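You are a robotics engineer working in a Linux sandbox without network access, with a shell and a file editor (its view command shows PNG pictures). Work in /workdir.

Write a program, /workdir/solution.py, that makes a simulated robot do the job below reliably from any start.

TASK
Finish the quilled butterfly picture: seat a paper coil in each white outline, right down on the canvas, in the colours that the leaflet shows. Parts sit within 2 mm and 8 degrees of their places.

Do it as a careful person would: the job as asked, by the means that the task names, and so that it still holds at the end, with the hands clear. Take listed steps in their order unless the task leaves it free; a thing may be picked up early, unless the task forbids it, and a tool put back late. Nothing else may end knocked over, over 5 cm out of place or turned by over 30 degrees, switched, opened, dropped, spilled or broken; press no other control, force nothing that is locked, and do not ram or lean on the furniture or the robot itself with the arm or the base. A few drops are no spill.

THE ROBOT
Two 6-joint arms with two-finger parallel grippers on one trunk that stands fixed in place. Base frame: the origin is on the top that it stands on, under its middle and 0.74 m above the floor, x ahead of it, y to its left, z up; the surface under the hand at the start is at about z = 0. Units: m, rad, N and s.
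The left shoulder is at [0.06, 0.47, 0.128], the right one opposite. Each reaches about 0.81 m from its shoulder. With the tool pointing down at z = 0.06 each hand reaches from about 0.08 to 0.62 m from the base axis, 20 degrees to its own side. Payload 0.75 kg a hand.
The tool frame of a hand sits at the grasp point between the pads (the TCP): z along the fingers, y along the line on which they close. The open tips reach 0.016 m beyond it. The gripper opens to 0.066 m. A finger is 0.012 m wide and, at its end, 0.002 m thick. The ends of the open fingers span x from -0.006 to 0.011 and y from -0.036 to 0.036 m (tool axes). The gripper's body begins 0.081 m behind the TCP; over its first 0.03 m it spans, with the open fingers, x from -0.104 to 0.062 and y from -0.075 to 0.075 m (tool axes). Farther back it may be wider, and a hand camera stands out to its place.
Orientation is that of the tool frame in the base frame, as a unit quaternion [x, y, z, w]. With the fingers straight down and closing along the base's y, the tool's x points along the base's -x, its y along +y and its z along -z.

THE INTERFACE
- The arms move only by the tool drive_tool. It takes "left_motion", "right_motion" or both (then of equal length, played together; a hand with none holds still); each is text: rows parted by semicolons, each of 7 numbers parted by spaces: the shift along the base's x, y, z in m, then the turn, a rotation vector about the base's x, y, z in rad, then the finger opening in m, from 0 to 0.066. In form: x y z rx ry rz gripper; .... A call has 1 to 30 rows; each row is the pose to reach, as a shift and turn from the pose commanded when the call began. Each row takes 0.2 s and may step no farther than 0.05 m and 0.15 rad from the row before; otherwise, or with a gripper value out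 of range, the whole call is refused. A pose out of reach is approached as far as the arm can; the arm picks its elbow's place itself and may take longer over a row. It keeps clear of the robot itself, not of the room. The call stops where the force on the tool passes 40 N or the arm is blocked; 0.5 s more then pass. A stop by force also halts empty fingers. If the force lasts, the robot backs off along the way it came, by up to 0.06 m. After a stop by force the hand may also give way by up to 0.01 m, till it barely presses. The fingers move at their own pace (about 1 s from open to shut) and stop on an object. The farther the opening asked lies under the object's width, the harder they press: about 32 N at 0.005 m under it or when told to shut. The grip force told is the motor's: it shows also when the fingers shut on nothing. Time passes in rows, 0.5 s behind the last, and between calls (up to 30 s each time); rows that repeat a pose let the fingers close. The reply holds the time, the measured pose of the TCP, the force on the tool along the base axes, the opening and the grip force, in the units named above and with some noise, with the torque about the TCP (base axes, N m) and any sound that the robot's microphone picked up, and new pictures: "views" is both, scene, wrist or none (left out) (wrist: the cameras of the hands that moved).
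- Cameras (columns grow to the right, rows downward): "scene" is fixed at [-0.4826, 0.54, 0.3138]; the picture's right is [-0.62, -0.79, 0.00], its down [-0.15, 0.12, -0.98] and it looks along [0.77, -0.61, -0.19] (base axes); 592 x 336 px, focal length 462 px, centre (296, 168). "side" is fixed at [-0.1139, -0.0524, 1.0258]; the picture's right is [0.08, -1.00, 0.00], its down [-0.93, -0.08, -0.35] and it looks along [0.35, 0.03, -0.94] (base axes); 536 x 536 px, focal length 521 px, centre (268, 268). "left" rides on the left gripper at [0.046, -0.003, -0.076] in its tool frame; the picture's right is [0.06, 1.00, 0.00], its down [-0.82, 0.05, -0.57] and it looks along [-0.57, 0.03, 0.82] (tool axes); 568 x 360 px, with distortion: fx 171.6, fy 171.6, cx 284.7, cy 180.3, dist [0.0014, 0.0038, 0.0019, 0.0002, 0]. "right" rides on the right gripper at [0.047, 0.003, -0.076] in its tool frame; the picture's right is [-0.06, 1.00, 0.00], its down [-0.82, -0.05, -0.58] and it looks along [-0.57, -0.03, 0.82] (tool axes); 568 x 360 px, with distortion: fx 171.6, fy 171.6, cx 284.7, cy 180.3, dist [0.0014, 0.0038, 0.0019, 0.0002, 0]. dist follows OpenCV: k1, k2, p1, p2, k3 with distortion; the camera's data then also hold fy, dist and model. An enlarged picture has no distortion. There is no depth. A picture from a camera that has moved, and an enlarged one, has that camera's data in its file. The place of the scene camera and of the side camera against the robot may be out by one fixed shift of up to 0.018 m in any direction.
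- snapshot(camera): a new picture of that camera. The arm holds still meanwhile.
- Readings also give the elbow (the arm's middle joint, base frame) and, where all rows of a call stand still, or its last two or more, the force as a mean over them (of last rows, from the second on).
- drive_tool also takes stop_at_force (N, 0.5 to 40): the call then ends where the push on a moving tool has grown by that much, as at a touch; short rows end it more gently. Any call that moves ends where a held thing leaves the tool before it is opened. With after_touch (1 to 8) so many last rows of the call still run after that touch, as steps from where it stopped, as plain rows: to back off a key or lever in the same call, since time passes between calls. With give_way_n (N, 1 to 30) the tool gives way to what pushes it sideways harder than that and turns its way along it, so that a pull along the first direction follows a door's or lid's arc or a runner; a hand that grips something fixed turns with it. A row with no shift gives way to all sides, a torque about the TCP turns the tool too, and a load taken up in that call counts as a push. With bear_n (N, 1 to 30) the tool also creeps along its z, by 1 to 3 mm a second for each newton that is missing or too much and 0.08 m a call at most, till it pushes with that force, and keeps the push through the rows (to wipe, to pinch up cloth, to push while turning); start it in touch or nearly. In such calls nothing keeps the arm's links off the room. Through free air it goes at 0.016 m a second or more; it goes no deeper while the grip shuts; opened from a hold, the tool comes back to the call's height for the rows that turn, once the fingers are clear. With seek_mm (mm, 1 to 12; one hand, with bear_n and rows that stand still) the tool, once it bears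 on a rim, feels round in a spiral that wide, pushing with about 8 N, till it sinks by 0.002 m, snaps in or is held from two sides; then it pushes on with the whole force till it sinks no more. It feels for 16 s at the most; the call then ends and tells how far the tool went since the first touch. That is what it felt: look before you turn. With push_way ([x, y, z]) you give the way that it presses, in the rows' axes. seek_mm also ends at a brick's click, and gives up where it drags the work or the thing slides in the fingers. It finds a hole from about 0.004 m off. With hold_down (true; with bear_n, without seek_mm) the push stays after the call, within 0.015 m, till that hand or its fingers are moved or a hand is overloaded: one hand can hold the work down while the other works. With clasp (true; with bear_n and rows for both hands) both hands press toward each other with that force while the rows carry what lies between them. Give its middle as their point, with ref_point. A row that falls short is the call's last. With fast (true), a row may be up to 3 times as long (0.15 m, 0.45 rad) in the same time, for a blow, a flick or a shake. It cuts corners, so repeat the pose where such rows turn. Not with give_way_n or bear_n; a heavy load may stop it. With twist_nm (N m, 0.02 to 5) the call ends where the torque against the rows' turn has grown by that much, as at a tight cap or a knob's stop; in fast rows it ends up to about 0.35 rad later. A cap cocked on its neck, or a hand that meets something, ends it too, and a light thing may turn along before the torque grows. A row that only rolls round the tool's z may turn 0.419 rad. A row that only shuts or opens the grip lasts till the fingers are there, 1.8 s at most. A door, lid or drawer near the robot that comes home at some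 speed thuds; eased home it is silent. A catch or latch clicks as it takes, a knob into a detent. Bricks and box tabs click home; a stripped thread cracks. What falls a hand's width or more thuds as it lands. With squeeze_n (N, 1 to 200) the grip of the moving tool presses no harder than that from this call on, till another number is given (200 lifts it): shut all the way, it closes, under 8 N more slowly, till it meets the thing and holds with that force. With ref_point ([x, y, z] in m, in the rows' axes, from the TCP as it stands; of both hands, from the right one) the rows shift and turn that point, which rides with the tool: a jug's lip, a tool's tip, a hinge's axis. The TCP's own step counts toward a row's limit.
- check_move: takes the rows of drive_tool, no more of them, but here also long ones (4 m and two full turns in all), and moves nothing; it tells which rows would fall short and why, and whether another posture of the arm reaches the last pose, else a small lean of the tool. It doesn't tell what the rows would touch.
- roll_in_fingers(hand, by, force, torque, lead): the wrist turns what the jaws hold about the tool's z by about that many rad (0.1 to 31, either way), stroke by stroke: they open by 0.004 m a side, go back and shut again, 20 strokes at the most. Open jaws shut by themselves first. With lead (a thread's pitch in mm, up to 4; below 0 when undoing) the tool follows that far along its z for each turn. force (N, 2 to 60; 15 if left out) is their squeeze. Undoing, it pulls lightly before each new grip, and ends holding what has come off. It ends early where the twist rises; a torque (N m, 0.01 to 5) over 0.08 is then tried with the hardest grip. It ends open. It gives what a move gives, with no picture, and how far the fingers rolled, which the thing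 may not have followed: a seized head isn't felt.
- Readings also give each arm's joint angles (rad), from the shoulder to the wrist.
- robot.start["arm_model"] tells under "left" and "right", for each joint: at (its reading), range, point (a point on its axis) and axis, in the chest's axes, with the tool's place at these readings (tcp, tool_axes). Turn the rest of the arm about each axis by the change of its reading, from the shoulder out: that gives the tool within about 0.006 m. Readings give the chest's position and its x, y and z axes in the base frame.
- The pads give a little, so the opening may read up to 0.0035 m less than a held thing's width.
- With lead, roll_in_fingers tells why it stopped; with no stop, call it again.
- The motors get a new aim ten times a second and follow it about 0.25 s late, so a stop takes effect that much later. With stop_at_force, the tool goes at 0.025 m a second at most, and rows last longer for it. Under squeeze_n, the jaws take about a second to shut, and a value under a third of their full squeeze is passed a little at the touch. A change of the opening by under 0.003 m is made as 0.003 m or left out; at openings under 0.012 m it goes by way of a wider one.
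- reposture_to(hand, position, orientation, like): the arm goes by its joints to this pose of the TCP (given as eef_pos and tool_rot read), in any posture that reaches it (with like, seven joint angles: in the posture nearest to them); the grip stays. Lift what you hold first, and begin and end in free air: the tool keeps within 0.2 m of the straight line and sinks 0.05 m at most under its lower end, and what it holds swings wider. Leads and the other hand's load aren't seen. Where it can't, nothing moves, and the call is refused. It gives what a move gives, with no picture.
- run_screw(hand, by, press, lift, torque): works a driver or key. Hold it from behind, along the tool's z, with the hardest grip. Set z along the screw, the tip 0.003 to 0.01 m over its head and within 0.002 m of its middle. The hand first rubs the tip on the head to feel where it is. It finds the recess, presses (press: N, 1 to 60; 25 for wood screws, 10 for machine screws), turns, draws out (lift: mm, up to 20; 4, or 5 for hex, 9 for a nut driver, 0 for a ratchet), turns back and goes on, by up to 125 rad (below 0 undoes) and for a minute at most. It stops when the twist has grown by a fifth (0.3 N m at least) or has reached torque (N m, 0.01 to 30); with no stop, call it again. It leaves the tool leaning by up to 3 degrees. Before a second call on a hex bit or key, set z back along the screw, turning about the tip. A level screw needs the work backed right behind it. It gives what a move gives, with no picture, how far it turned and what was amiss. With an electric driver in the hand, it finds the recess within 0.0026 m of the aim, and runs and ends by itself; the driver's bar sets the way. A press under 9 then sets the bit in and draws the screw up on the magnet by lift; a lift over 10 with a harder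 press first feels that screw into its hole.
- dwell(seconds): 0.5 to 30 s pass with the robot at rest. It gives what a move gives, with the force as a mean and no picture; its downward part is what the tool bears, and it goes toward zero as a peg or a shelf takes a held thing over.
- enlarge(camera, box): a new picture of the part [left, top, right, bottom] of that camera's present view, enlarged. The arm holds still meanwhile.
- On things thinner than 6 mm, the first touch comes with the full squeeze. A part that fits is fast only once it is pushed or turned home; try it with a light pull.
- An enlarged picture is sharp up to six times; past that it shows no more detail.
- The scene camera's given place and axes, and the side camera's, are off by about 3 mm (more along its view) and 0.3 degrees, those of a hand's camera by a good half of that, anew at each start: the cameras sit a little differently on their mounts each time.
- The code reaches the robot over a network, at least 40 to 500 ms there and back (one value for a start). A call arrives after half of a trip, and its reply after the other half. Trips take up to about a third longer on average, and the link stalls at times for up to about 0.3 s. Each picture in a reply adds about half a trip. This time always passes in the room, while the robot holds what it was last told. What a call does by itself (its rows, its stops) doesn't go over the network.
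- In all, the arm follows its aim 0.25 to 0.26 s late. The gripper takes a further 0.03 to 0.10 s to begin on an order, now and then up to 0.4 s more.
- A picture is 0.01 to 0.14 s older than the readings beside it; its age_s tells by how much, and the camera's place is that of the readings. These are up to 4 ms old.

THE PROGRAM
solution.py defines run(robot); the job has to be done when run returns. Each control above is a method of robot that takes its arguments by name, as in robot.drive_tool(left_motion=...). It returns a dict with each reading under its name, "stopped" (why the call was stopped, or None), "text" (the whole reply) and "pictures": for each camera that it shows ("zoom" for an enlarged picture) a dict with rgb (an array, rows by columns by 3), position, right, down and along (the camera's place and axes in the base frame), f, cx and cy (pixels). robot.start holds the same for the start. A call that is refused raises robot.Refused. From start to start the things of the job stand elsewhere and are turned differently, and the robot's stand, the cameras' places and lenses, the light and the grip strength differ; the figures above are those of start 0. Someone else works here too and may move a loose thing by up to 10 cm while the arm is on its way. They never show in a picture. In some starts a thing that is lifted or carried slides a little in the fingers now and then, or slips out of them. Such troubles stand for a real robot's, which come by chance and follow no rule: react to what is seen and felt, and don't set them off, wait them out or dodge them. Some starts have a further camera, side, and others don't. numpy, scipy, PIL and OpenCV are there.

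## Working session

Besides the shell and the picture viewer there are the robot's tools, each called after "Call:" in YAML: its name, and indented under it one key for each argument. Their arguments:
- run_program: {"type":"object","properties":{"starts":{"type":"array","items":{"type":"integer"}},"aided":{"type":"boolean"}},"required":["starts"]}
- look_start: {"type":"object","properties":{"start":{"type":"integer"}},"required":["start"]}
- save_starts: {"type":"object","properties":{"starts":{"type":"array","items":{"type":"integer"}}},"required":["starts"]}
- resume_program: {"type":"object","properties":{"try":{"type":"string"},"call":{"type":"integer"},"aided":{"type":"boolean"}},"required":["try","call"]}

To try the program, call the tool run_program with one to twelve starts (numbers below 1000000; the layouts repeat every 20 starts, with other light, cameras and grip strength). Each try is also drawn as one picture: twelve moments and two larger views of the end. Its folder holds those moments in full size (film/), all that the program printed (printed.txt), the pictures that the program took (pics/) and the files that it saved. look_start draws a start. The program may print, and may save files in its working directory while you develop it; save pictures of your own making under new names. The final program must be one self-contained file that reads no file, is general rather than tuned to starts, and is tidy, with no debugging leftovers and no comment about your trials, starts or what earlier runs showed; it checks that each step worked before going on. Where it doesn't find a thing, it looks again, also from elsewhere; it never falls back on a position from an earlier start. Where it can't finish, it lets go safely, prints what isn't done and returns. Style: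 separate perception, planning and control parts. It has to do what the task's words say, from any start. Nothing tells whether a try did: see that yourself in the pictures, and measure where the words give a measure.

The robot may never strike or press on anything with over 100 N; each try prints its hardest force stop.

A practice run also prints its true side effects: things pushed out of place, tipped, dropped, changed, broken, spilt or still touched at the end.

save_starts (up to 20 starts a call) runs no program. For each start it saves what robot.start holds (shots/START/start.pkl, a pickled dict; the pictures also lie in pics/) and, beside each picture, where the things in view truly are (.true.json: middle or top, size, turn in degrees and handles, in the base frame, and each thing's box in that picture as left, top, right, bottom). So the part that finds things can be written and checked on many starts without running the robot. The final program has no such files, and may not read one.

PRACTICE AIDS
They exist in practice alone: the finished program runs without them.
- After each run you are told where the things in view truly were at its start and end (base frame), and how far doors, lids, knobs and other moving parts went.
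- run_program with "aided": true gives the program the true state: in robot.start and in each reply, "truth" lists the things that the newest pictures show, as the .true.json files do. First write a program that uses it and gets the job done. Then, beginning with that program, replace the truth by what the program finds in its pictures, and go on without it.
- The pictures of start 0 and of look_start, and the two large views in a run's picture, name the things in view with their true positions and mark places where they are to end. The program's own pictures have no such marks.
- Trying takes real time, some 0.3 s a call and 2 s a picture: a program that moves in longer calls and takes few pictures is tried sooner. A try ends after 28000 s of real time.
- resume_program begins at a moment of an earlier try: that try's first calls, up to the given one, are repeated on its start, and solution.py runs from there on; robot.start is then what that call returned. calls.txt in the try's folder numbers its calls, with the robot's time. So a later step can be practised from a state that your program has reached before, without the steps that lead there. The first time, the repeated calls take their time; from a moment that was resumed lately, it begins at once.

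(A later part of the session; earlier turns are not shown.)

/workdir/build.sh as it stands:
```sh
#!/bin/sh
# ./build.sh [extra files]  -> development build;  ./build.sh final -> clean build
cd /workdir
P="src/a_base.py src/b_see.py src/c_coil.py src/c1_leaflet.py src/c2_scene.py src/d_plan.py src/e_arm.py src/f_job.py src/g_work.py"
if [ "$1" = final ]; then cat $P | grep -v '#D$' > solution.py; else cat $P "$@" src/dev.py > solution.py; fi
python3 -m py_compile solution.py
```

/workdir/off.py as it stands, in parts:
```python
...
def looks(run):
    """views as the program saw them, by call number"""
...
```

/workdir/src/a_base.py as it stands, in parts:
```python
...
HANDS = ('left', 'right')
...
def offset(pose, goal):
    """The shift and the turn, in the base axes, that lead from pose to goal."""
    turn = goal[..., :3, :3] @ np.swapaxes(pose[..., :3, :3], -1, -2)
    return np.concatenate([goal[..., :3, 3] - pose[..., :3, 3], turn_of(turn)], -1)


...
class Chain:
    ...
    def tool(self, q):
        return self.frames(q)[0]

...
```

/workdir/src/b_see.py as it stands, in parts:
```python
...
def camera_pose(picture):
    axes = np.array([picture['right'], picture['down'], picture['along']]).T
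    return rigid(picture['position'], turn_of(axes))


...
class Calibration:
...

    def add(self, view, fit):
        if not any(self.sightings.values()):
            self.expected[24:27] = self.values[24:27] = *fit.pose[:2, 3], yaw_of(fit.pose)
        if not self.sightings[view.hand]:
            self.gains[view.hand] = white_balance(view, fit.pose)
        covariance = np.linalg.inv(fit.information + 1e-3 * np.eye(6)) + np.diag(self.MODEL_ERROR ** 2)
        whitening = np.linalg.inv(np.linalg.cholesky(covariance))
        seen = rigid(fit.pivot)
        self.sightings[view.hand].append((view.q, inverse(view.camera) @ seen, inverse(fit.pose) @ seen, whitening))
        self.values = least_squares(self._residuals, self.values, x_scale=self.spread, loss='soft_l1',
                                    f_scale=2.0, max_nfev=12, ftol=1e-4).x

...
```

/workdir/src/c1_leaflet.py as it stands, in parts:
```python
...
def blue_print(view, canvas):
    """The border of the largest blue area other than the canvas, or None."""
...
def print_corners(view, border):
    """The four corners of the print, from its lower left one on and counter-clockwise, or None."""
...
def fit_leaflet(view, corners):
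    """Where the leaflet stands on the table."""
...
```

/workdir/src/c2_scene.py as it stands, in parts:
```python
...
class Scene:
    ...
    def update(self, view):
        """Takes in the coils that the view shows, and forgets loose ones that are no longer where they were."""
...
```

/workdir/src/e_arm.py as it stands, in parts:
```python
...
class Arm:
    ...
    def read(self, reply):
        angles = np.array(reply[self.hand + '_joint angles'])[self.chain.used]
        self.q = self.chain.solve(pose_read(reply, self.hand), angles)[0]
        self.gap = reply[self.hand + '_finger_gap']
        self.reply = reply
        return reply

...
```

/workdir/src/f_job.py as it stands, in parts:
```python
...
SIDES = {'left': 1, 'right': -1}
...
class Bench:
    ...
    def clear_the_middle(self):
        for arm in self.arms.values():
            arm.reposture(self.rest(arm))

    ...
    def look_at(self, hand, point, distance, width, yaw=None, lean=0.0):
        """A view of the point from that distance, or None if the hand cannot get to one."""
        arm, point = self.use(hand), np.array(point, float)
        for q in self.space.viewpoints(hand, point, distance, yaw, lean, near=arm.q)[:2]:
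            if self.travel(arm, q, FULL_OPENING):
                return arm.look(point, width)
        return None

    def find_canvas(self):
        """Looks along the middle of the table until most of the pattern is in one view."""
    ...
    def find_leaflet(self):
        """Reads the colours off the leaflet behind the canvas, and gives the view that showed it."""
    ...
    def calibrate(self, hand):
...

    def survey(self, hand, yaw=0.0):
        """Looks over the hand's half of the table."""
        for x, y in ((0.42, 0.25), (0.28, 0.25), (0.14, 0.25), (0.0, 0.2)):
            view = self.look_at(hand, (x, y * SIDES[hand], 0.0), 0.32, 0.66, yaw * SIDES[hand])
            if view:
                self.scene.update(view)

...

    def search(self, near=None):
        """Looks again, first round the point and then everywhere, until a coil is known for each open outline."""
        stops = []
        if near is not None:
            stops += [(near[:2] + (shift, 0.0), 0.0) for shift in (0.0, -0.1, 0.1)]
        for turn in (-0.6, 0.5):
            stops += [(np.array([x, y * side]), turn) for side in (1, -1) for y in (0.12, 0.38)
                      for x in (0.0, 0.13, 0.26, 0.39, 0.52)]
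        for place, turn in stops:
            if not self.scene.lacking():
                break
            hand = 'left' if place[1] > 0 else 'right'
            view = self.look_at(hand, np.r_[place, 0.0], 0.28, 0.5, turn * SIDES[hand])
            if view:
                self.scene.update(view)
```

View /workdir/runs/025_start0/film.png

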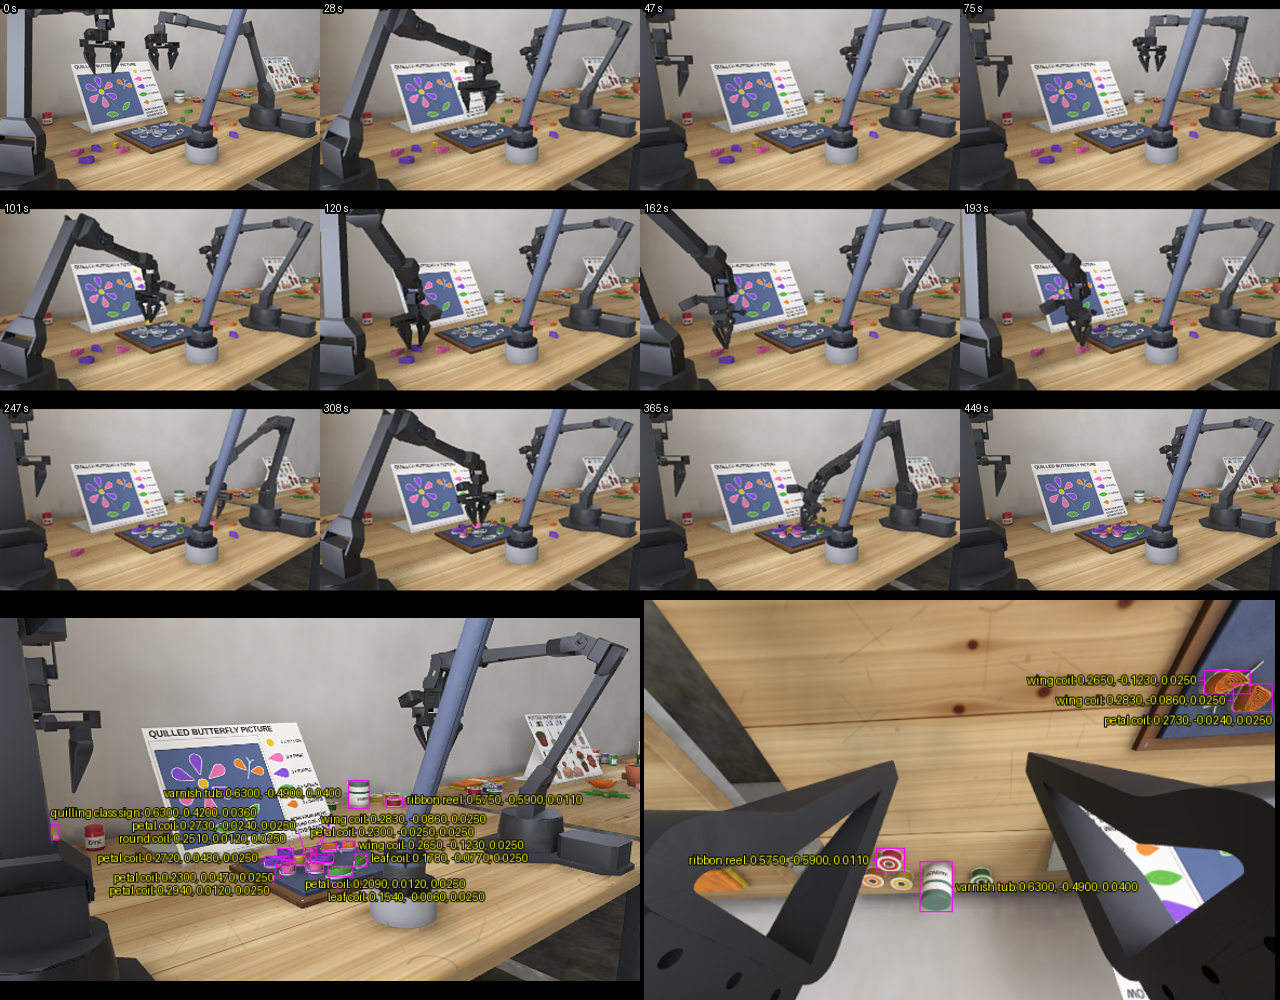

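```bash
cd /workdir && head -75 runs/025_start0/trace.txt; ls runs/025_start0; cat runs/025_start0/printed.txt | head
```

```text
===== 49 left round yellow cost 0.00 0 [249.7  170.95   0.25   0.     0.    -0.  ] [  1.    0.   24.5   0.  180.    0. ]
    52 fit (48, 0.92) [-9.71 -2.8  -0.13  0.01 -0.09 -0.  ]
===== 52 left round yellow cost 0.00 0 [239.99 168.15   0.11   0.     0.    -0.  ] [  1.    0.   24.5   0.  180.    0. ]
    54 fit (48, 0.92) [-0.64  0.02  0.12  0.06 -0.01  0.  ]
    56 fit (48, 0.94) [ 0.3  -0.1   0.18  0.08  0.   -0.  ]
    stage [  0.06   0.62 -18.25  -0.14  -0.06  -0.05]
    down [ 0.41  0.22  0.37 -0.09 -0.14  0.09]
    grip 0.0208 18.9
    60 fit (31, 0.87) [ 0.51  0.15 -0.94  0.1  -0.73  0.  ]
  -- 61 [0. 0.]
    63 fit (32, 1.0) [ 0.01  0.19  0.11  0.07  0.53 -0.  ]
    canvas (154, 1.0) [-0.04  0.42  0.27  0.09 -0.07  0.19]
    65 fit (33, 1.0) [-0.05  0.06  0.12  0.08  0.5  -0.  ]
    canvas (149, 1.0) [-0.22 -0.29  0.33  0.03  0.04  0.02]
    hover [ -0.7    0.29 -15.11  -0.01  -0.81  -0.15] tips 7.5
    lower [-0.05  0.59  8.81 -0.75 -0.08  0.09] [1.5, -2.8, 3.4]
    lower [-0.44  0.18 -1.19 -0.61 -0.1   0.01] [3.1, -3.7, 7.8]
    68 contact [-0.47  0.18 -1.2  -0.61 -0.04  0.03] foot -1.3..-1.1 cost 0.01 [-0.   -0.    0.    0.    0.07 -0.01]
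    canvas (194, 1.0) [-0.02  0.02 -0.66  0.05  0.   -0.16]
===== 71 left petal purple cost 0.00 2 [ 265.63  234.13    0.25   -0.     -0.   -166.26] [  1.    0.   24.5   0.  180.    0. ]
    73 fit (53, 1.0) [-7.69 -5.29 -0.02  0.03 -0.05 -1.55]
===== 73 left petal purple cost 0.00 2 [ 257.94  228.83    0.22   -0.     -0.   -167.81] [  1.    0.   24.5   0.  180.    0. ]
    75 fit (53, 1.0) [-0.01  0.58 -0.11  0.02 -0.04 -0.01]
    77 fit (53, 1.0) [-0.15  0.48  0.1   0.03 -0.06 -0.06]
    stage [ -0.88   1.19 -18.51  -0.09  -0.13  -0.14]
    down [ 0.06  0.56 -0.28 -0.02 -0.22  0.01]
    grip 0.024 17.7
    81 fit (41, 1.0) [ 0.06 -0.22 -0.21 -0.06  0.08 -0.  ]
  -- 82 [0. 0.]
    84 fit (21, 1.0) [0.05 0.1  0.08 0.1  0.55 0.23]
    canvas (76, 0.99) [-0.9   0.54  0.49 -0.01  0.1   0.07]
    86 fit (25, 1.0) [-0.01  0.    0.06 -0.14  0.56  0.09]
    canvas (56, 1.0) [ 0.63 -0.31  0.08 -0.01  0.01 -0.07]
    hover [ -0.44   0.28 -18.66   0.28  -0.46  -0.12] tips 8.3
    lower [-0.22  0.42  8.11  0.29 -0.59  0.16] [1.3, -3.9, 3.6]
    lower [ 0.2  -0.63 -0.81  0.3  -0.61  0.21] [2.8, -4.3, 11.4]
    89 contact [ 0.28 -0.66 -0.8   0.22 -1.14  0.17] foot -1.1..-0.2 cost 0.04 [ 0.14  0.   -0.02  0.08 -0.53  0.03]
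    canvas (54, 1.0) [-0.21 -0.37 -0.33 -0.02 -0.05  0.04]
===== 92 left petal pink cost 0.00 1 [263.51 304.27   0.25   0.     0.   -78.65] [  -1.     0.    24.5 -180.     0.     0. ]
    96 fit None None
===== 98 left petal purple cost 0.00 3 [188.22 286.98   0.25   0.     0.    60.83] [  1.    0.   24.5   0.  180.    0. ]
    100 fit (53, 1.0) [-4.82 -5.31  0.05 -0.03  0.04 -0.36]
    102 fit (53, 1.0) [ 0.22  0.03  0.06 -0.05  0.04 -0.11]
    stage [ -0.29  -0.05 -18.     0.19  -0.08  -0.27]
    down [ 0.1   0.48  0.44 -0.16  0.18 -0.25]
    grip 0.024 18.4
    106 fit (40, 1.0) [-0.14  0.25 -0.42 -0.06 -0.12 -0.01]
  -- 107 [0. 0.]
    110 fit (20, 1.0) [-0.08 -0.04 -0.35 -0.76  0.41  0.54]
    canvas (70, 0.99) [ 0.01 -0.46  0.4  -0.09  0.05  0.4 ]
    112 fit (25, 1.0) [-0.    0.03  0.08 -0.05  0.6  -0.65]
    canvas (46, 1.0) [ 0.08  0.32  0.53 -0.07  0.02 -0.27]
    hover [ -1.92   0.43 -15.69   0.19  -0.45   0.54] tips 7.4
    lower [ 0.54 -0.11  7.87 -0.3  -0.42 -0.6 ] [1.5, -3.3, 3.5]
    lower [ 0.3  -0.21 -1.17 -0.31 -0.45 -0.51] [2.1, -1.8, 5.1]
    115 contact [ 0.35 -0.22 -1.14 -0.32 -0.85 -0.54] foot -1.3..-0.7 cost 0.03 [ 0.11 -0.01 -0.03  0.   -0.4   0.03]
    canvas (61, 1.0) [-0.38  0.18 -0.73  0.05  0.03 -0.02]
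===== 118 left petal pink cost 0.00 1 [197.76 181.86   0.25  -0.    -0.   -96.72] [  -1.     0.    24.5 -180.     0.     0. ]
    121 fit (53, 0.98) [-7.49 -4.96  0.05 -0.   -0.06 -5.45]
    123 fit (53, 0.98) [ 0.13  0.35  0.2  -0.01  0.02  0.2 ]
    stage [ -1.1    0.47 -18.21  -0.03   0.08   0.1 ]
    down [ 0.52 -0.02 -0.39  0.1   0.05  0.56]
    grip 0.024 18.1
    127 fit (42, 1.0) [-0.64  0.38 -0.67 -0.07 -0.01 -0.18]
  -- 128 [0. 0.]
    131 fit (41, 1.0) [-0.05  0.08 -0.07 -0.57 -0.31  0.07]
    canvas (74, 0.97) [-0.76  0.45 -0.2   0.01  0.05  0.11]
    133 fit (41, 1.0) [-0.04  0.02  0.09 -0.22 -0.06 -0.16]
    canvas (76, 0.99) [ 0.61 -0.14  1.01 -0.05  0.04 -0.02]
    hover [ -0.5   -0.18 -15.42   0.25   0.23   0.05] tips 8.4
    lower [-0.31 -0.24  8.21 -0.07  0.34 -0.05] [3.0, -2.9, 3.4]
    lower [-0.03 -0.21 -0.89 -0.11  0.44 -0.13] [2.4, -5.1, 9.9]
    136 contact [ 0.01 -0.23 -0.88 -0.15  0.42 -0.16] foot -1.1..-0.8 cost 0.02 [ 0.04  0.   -0.   -0.03  0.02  0.04]
    canvas (94, 1.0) [-0.56 -0.18 -1.33  0.03  0.01  0.  ]
===== 139 right leaf green cost 0.00 9 [ 418.49 -365.09    0.1     0.      0.     81.34] [  1.    0.   24.5   0.  180.    0. ]
calls.txt
film
film.png
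log.pkl
pics
printed.txt
solution.py
trace.txt
# | 49 r0 | 52 r0 -1.1 | 71 p2 | 73 p2 -0.2 | 92 p1 LOST | 98 p3 -0.7 | 118 p1 -0.8 | 139 l9 -0.6 | 160 p4 1.0 | 179 w8 0.1 | 199 p5 -0.1 | 219 w7 -1.3 | 239 p6 0.1 | 259 l> | 275 l10 4.6 2.4 -0.6 || 318 calls
```

```bash
cd /workdir && cat > /tmp/s1.py <<'EOF'
exec(open('/workdir/off.py').read())
for run in sys.argv[1:]:
    L,cal,V=looks(run)
    e=[e for e in L if e['tag']=='enlarge'][0];print([k for k in e['r'].keys()], e['r']['text'][:300])
    for n,v in V.items():
        if n>60: break
        ch=cal.chains[v.hand]
        d=offset(ch.tool(v.q)@cal.mounts[v.hand],camera_pose(v.picture))*U
        print(n,v.hand,'w %.2f'%v.width,d.round(1),np.degrees(v.q).round(0),v.picture.get('age_s'))
    print(cal.values[:24].reshape(2,12)*np.r_[[57.3]*6,[1e3]*3,[57.3]*3])
EOF
python3 /tmp/s1.py 025_start0; grep -A1 ===== runs/025_start0/trace.txt | cut -c1-110; grep -A1 ===== runs/025_start8/trace.txt | grep fit
```

```text
['stopped', 'text', '1.68 times; it has an f, cx and cy of its own', 'pictures'] 1.68 times; it has an f, cx and cy of its own
4 left w 0.60 [-0.4 -0.7 -0.1 -0.  -0.1  0. ] [ 73.  29.  37.  -7. 109.  55.] 0.017
6 left w 0.90 [ 0.9  0.2  0.4 -0.   0.1 -0. ] [ 64.  -9.  73. -20.  82.  30.] 0.044
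8 left w 0.90 [ 0.1  0.4 -0.1  0.1  0.2  0. ] [ 68. -20.  83. -22.  84.  33.] 0.035
10 left w 0.46 [-0.  -0.6 -0.1 -0.1  0.1  0.1] [ 74.  30.  45.  -5. 105.  72.] 0.035
12 left w 0.31 [ 0.4 -0.2 -0.4 -0.   0.1 -0.1] [68. 38. 49.  3. 94. 22.] 0.023
14 left w 0.26 [-0.5 -0.6  0.2  0.2  0.  -0.4] [ 71.  38.  58.   3.  87. -51.] 0.033
16 left w 0.26 [-0.   0.   0.  -0.1  0.   0.1] [ 67.  14.  99.   8.  44. -13.] 0.018
18 left w 0.26 [ 0.6 -0.4  0.9  0.2  0.1  0.3] [ 74.  25.  79. -13.  69.  62.] 0.048
20 left w 0.25 [-0.2  0.4 -0.1 -0.1 -0.   0.2] [ 66.  30.  72.   3.  80. 109.] 0.046
22 left w 0.66 [ 0.1  0.6  0.6 -0.1 -0.   0. ] [31. 14. 69.  3. 98. 29.] 0.034
24 left w 0.66 [-0.9 -0.  -0.5 -0.1  0.1  0. ] [43. -8. 97.  3. 93. 41.] 0.044
26 left w 0.66 [-0.4  0.7 -0.6 -0.1  0.1  0.1] [ 67. -23. 111.   3.  94.  66.] 0.028
28 left w 0.66 [-0.8  0.1  0.1 -0.2  0.1  0.1] [ 73. -15. 108.  19.  93.  71.] 0.016
31 right w 0.46 [ 0.   1.2  0.3  0.  -0.1  0. ] [ 65.  23.  55.   0. 101.  65.] 0.02
33 right w 0.31 [-1.4  0.4 -1.2  0.   0.1  0.1] [67. 24. 73.  0. 82. 19.] 0.034
35 right w 0.26 [-2.7 -1.2 -0.3 -0.1 -0.   0.1] [ 71.  24.  78.   0.  77. -53.] 0.028
37 right w 0.26 [-2.  -0.2  0.   0.2  0.2 -0.1] [ 66.   4. 112.   7.  38. -17.] 0.046
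39 right w 0.26 [-0.8  0.4  0.4  0.1 -0.   0.1] [ 74.  12.  98. -13.  57.  46.] 0.03
41 right w 0.25 [ 0.8 -0.4 -0.   0.1 -0.1 -0. ] [ 65.  19.  88.   0.  72. 106.] 0.038
43 right w 0.66 [ 0.  -0.2  1.6  0.1  0.   0.1] [31. 14. 69.  0. 96. 27.] 0.022
45 right w 0.66 [-0.8  0.5 -0.4  0.1  0.   0.1] [44. -8. 96.  0. 91. 40.] 0.033
47 right w 0.66 [-1.2  0.3 -0.1 -0.  -0.1  0.1] [ 68. -23. 110.   0.  92.  64.] 0.03
49 right w 0.66 [-0.3  1.3 -0.2  0.   0.1  0.1] [ 74. -15. 108.  16.  92.  70.] 0.031
52 left w 0.16 [-0.5 -0.3 -0.4 -0.1  0.   0. ] [ 56.   7. 114.   3.  61.  55.] 0.043
54 left w 0.16 [-0.2  0.1 -0.1 -0.1 -0.1  0.1] [ 57.   6. 115.   3.  60.  57.] 0.037
56 left w 0.16 [-0.2  0.5 -0.2 -0.1 -0.   0. ] [ 57.   9. 116.   3.  56.  57.] 0.021
60 left w 0.10 [-0.2  0.3  0.1 -0.1 -0.   0.1] [ 57.  11. 118.   3.  53.  57.] 0.032
[[ 1.718  0.324 -0.654 -2.876 -1.163  1.907 -1.025  0.339 -0.347  0.131  0.024 -0.007]
 [-0.242  0.223 -0.193 -0.34   1.013  3.705 -2.996  0.993  1.672  0.05   0.132  0.011]]
===== 49 left round yellow cost 0.00 0 [249.7  170.95   0.25   0.     0.    -0.  ] [  1.    0.   24.5   0.  18
    52 fit (48, 0.92) [-9.71 -2.8  -0.13  0.01 -0.09 -0.  ]
===== 52 left round yellow cost 0.00 0 [239.99 168.15   0.11   0.     0.    -0.  ] [  1.    0.   24.5   0.  18
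    54 fit (48, 0.92) [-0.64  0.02  0.12  0.06 -0.01  0.  ]
--
===== 71 left petal purple cost 0.00 2 [ 265.63  234.13    0.25   -0.     -0.   -166.26] [  1.    0.   24.5   
    73 fit (53, 1.0) [-7.69 -5.29 -0.02  0.03 -0.05 -1.55]
===== 73 left petal purple cost 0.00 2 [ 257.94  228.83    0.22   -0.     -0.   -167.81] [  1.    0.   24.5   
    75 fit (53, 1.0) [-0.01  0.58 -0.11  0.02 -0.04 -0.01]
--
===== 92 left petal pink cost 0.00 1 [263.51 304.27   0.25   0.     0.   -78.65] [  -1.     0.    24.5 -180.  
    96 fit None None
===== 98 left petal purple cost 0.00 3 [188.22 286.98   0.25   0.     0.    60.83] [  1.    0.   24.5   0.  18
    100 fit (53, 1.0) [-4.82 -5.31  0.05 -0.03  0.04 -0.36]
--
===== 118 left petal pink cost 0.00 1 [197.76 181.86   0.25  -0.    -0.   -96.72] [  -1.     0.    24.5 -180. 
    121 fit (53, 0.98) [-7.49 -4.96  0.05 -0.   -0.06 -5.45]
--
===== 139 right leaf green cost 0.00 9 [ 418.49 -365.09    0.1     0.      0.     81.34] [  1.    0.   24.5   
    142 fit (58, 1.0) [ 0.65 -1.11 -0.3   0.02  0.03  0.39]
--
===== 160 right petal pink cost 0.00 4 [ 200.29 -293.82    0.1     0.      0.    -72.16] [  1.    0.   24.5   
    162 fit (53, 1.0) [ 0.48  1.51  1.17  0.06  0.06 -0.25]
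--
===== 179 right wing orange cost 0.00 8 [ 143.11 -241.54    0.1     0.      0.    -49.72] [  1.    0.   24.5  
    181 fit (53, 1.0) [-0.41  2.5   0.7   0.1   0.04  2.47]
--
===== 199 left petal pink cost 0.00 5 [258.12 294.49   0.1    0.     0.   -80.38] [  1.    0.   24.5   0.  180
    202 fit (53, 1.0) [-0.14  2.21  0.65  0.06  0.07  0.31]
--
===== 219 right wing orange cost 0.02 7 [ 133.92 -343.49    0.1    -0.     -0.   -118.9 ] [  -1.     0.    24.
    222 fit (53, 1.0) [ 1.9   0.13  0.46 -0.05  0.02  0.66]
--
===== 239 right petal purple cost 0.80 6 [  55.26 -234.64    0.1     0.      0.    164.23] [ -2.15   0.    25.
    242 fit (53, 1.0) [-0.38  1.5   0.13 -0.   -0.06  0.63]
--
===== 259 right leaf green cost 2.64 None [ 321.76 -228.58    0.1     0.      0.    137.65] [  1.    0.   21.5
    261 fit (58, 1.0) [-2.19  1.39 -0.24 -0.02  0.03  0.08]
--
===== 275 left leaf green cost 0.45 10 [379.65 -50.01  -0.78   0.     0.    90.46] [   3.24    0.     25.26   
    278 fit (58, 1.0) [-0.21  0.56  0.7   0.02  0.01 -0.09]
    50 fit (48, 0.96) [ 0.65  4.64  0.43 -0.06  0.04 -0.  ]
    71 fit (53, 0.87) [-0.59 -0.61  0.13 -0.06  0.08 -1.32]
    91 fit (58, 0.98) [ 1.6  -0.61 -0.81 -0.    0.02 -2.95]
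    110 fit (58, 0.95) [-1.28  0.69 -0.47 -0.07  0.05  0.82]
    129 fit (53, 1.0) [-1.08  0.38  0.09 -0.04 -0.03 -0.45]
    148 fit (53, 0.94) [ 0.1   0.41 -0.64 -0.04  0.    0.28]
    169 fit (53, 1.0) [-1.6   1.5   0.56  0.07 -0.04 -1.13]
    192 fit (53, 1.0) [ 1.28  3.3  -0.14  0.02 -0.03 -2.87]
    211 fit (53, 1.0) [-0.64  3.15  0.    0.03  0.07  0.71]
    231 fit (53, 1.0) [-0.45  2.92  0.27  0.06 -0.02  2.73]
    259 fit (53, 1.0) [-1.1  -1.39  0.47 -0.    0.   -1.64]
```

```bash
cd /workdir && python3 - <<'EOF'
def sub(f,a,b,n=1):
    s=open(f).read(); assert a in s,(f,a); open(f,'w').write(s.replace(a,b,n))
sub('src/b_see.py','''    def add(self, view, fit):''','''    def renew(self, view):
        """An earlier view under the present calibration."""
        return self.view(view.hand, view.picture, view.q, view.opening)

    def add(self, view, fit):''')
s=open('src/f_job.py').read()
a=s.index('    def survey(self');b=s.index('    def search(self')
s=s[:a]+'''    def survey(self, hand):
        """Views of the hand's half of the table."""
        views = [self.look_at(hand, (x, y * SIDES[hand], 0.0), 0.32, 0.66, 0.0)
                 for x, y in ((0.42, 0.25), (0.28, 0.25), (0.14, 0.25), (0.0, 0.2))]
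        return [view for view in views if view]

    def prepare(self):
        """Finds the canvas, reads the leaflet, calibrates both arms and looks for the coils."""
        self.clear_the_middle()
        self.find_canvas()
        leaflet_view, views = self.find_leaflet(), []
        for hand in sorted(HANDS, key=lambda hand: hand != leaflet_view.hand):
            self.calibrate(hand)
            view = self.calibration.renew(leaflet_view)
            self.scene.leaflet = fit_leaflet(view, print_corners(view, blue_print(view, self.calibration.canvas)))
            views += self.survey(hand)
        for view in views:
            self.scene.update(self.calibration.renew(view))

'''+s[b:]
open('src/f_job.py','w').write(s)
EOF
./build.sh
```

```text
(no output)
```

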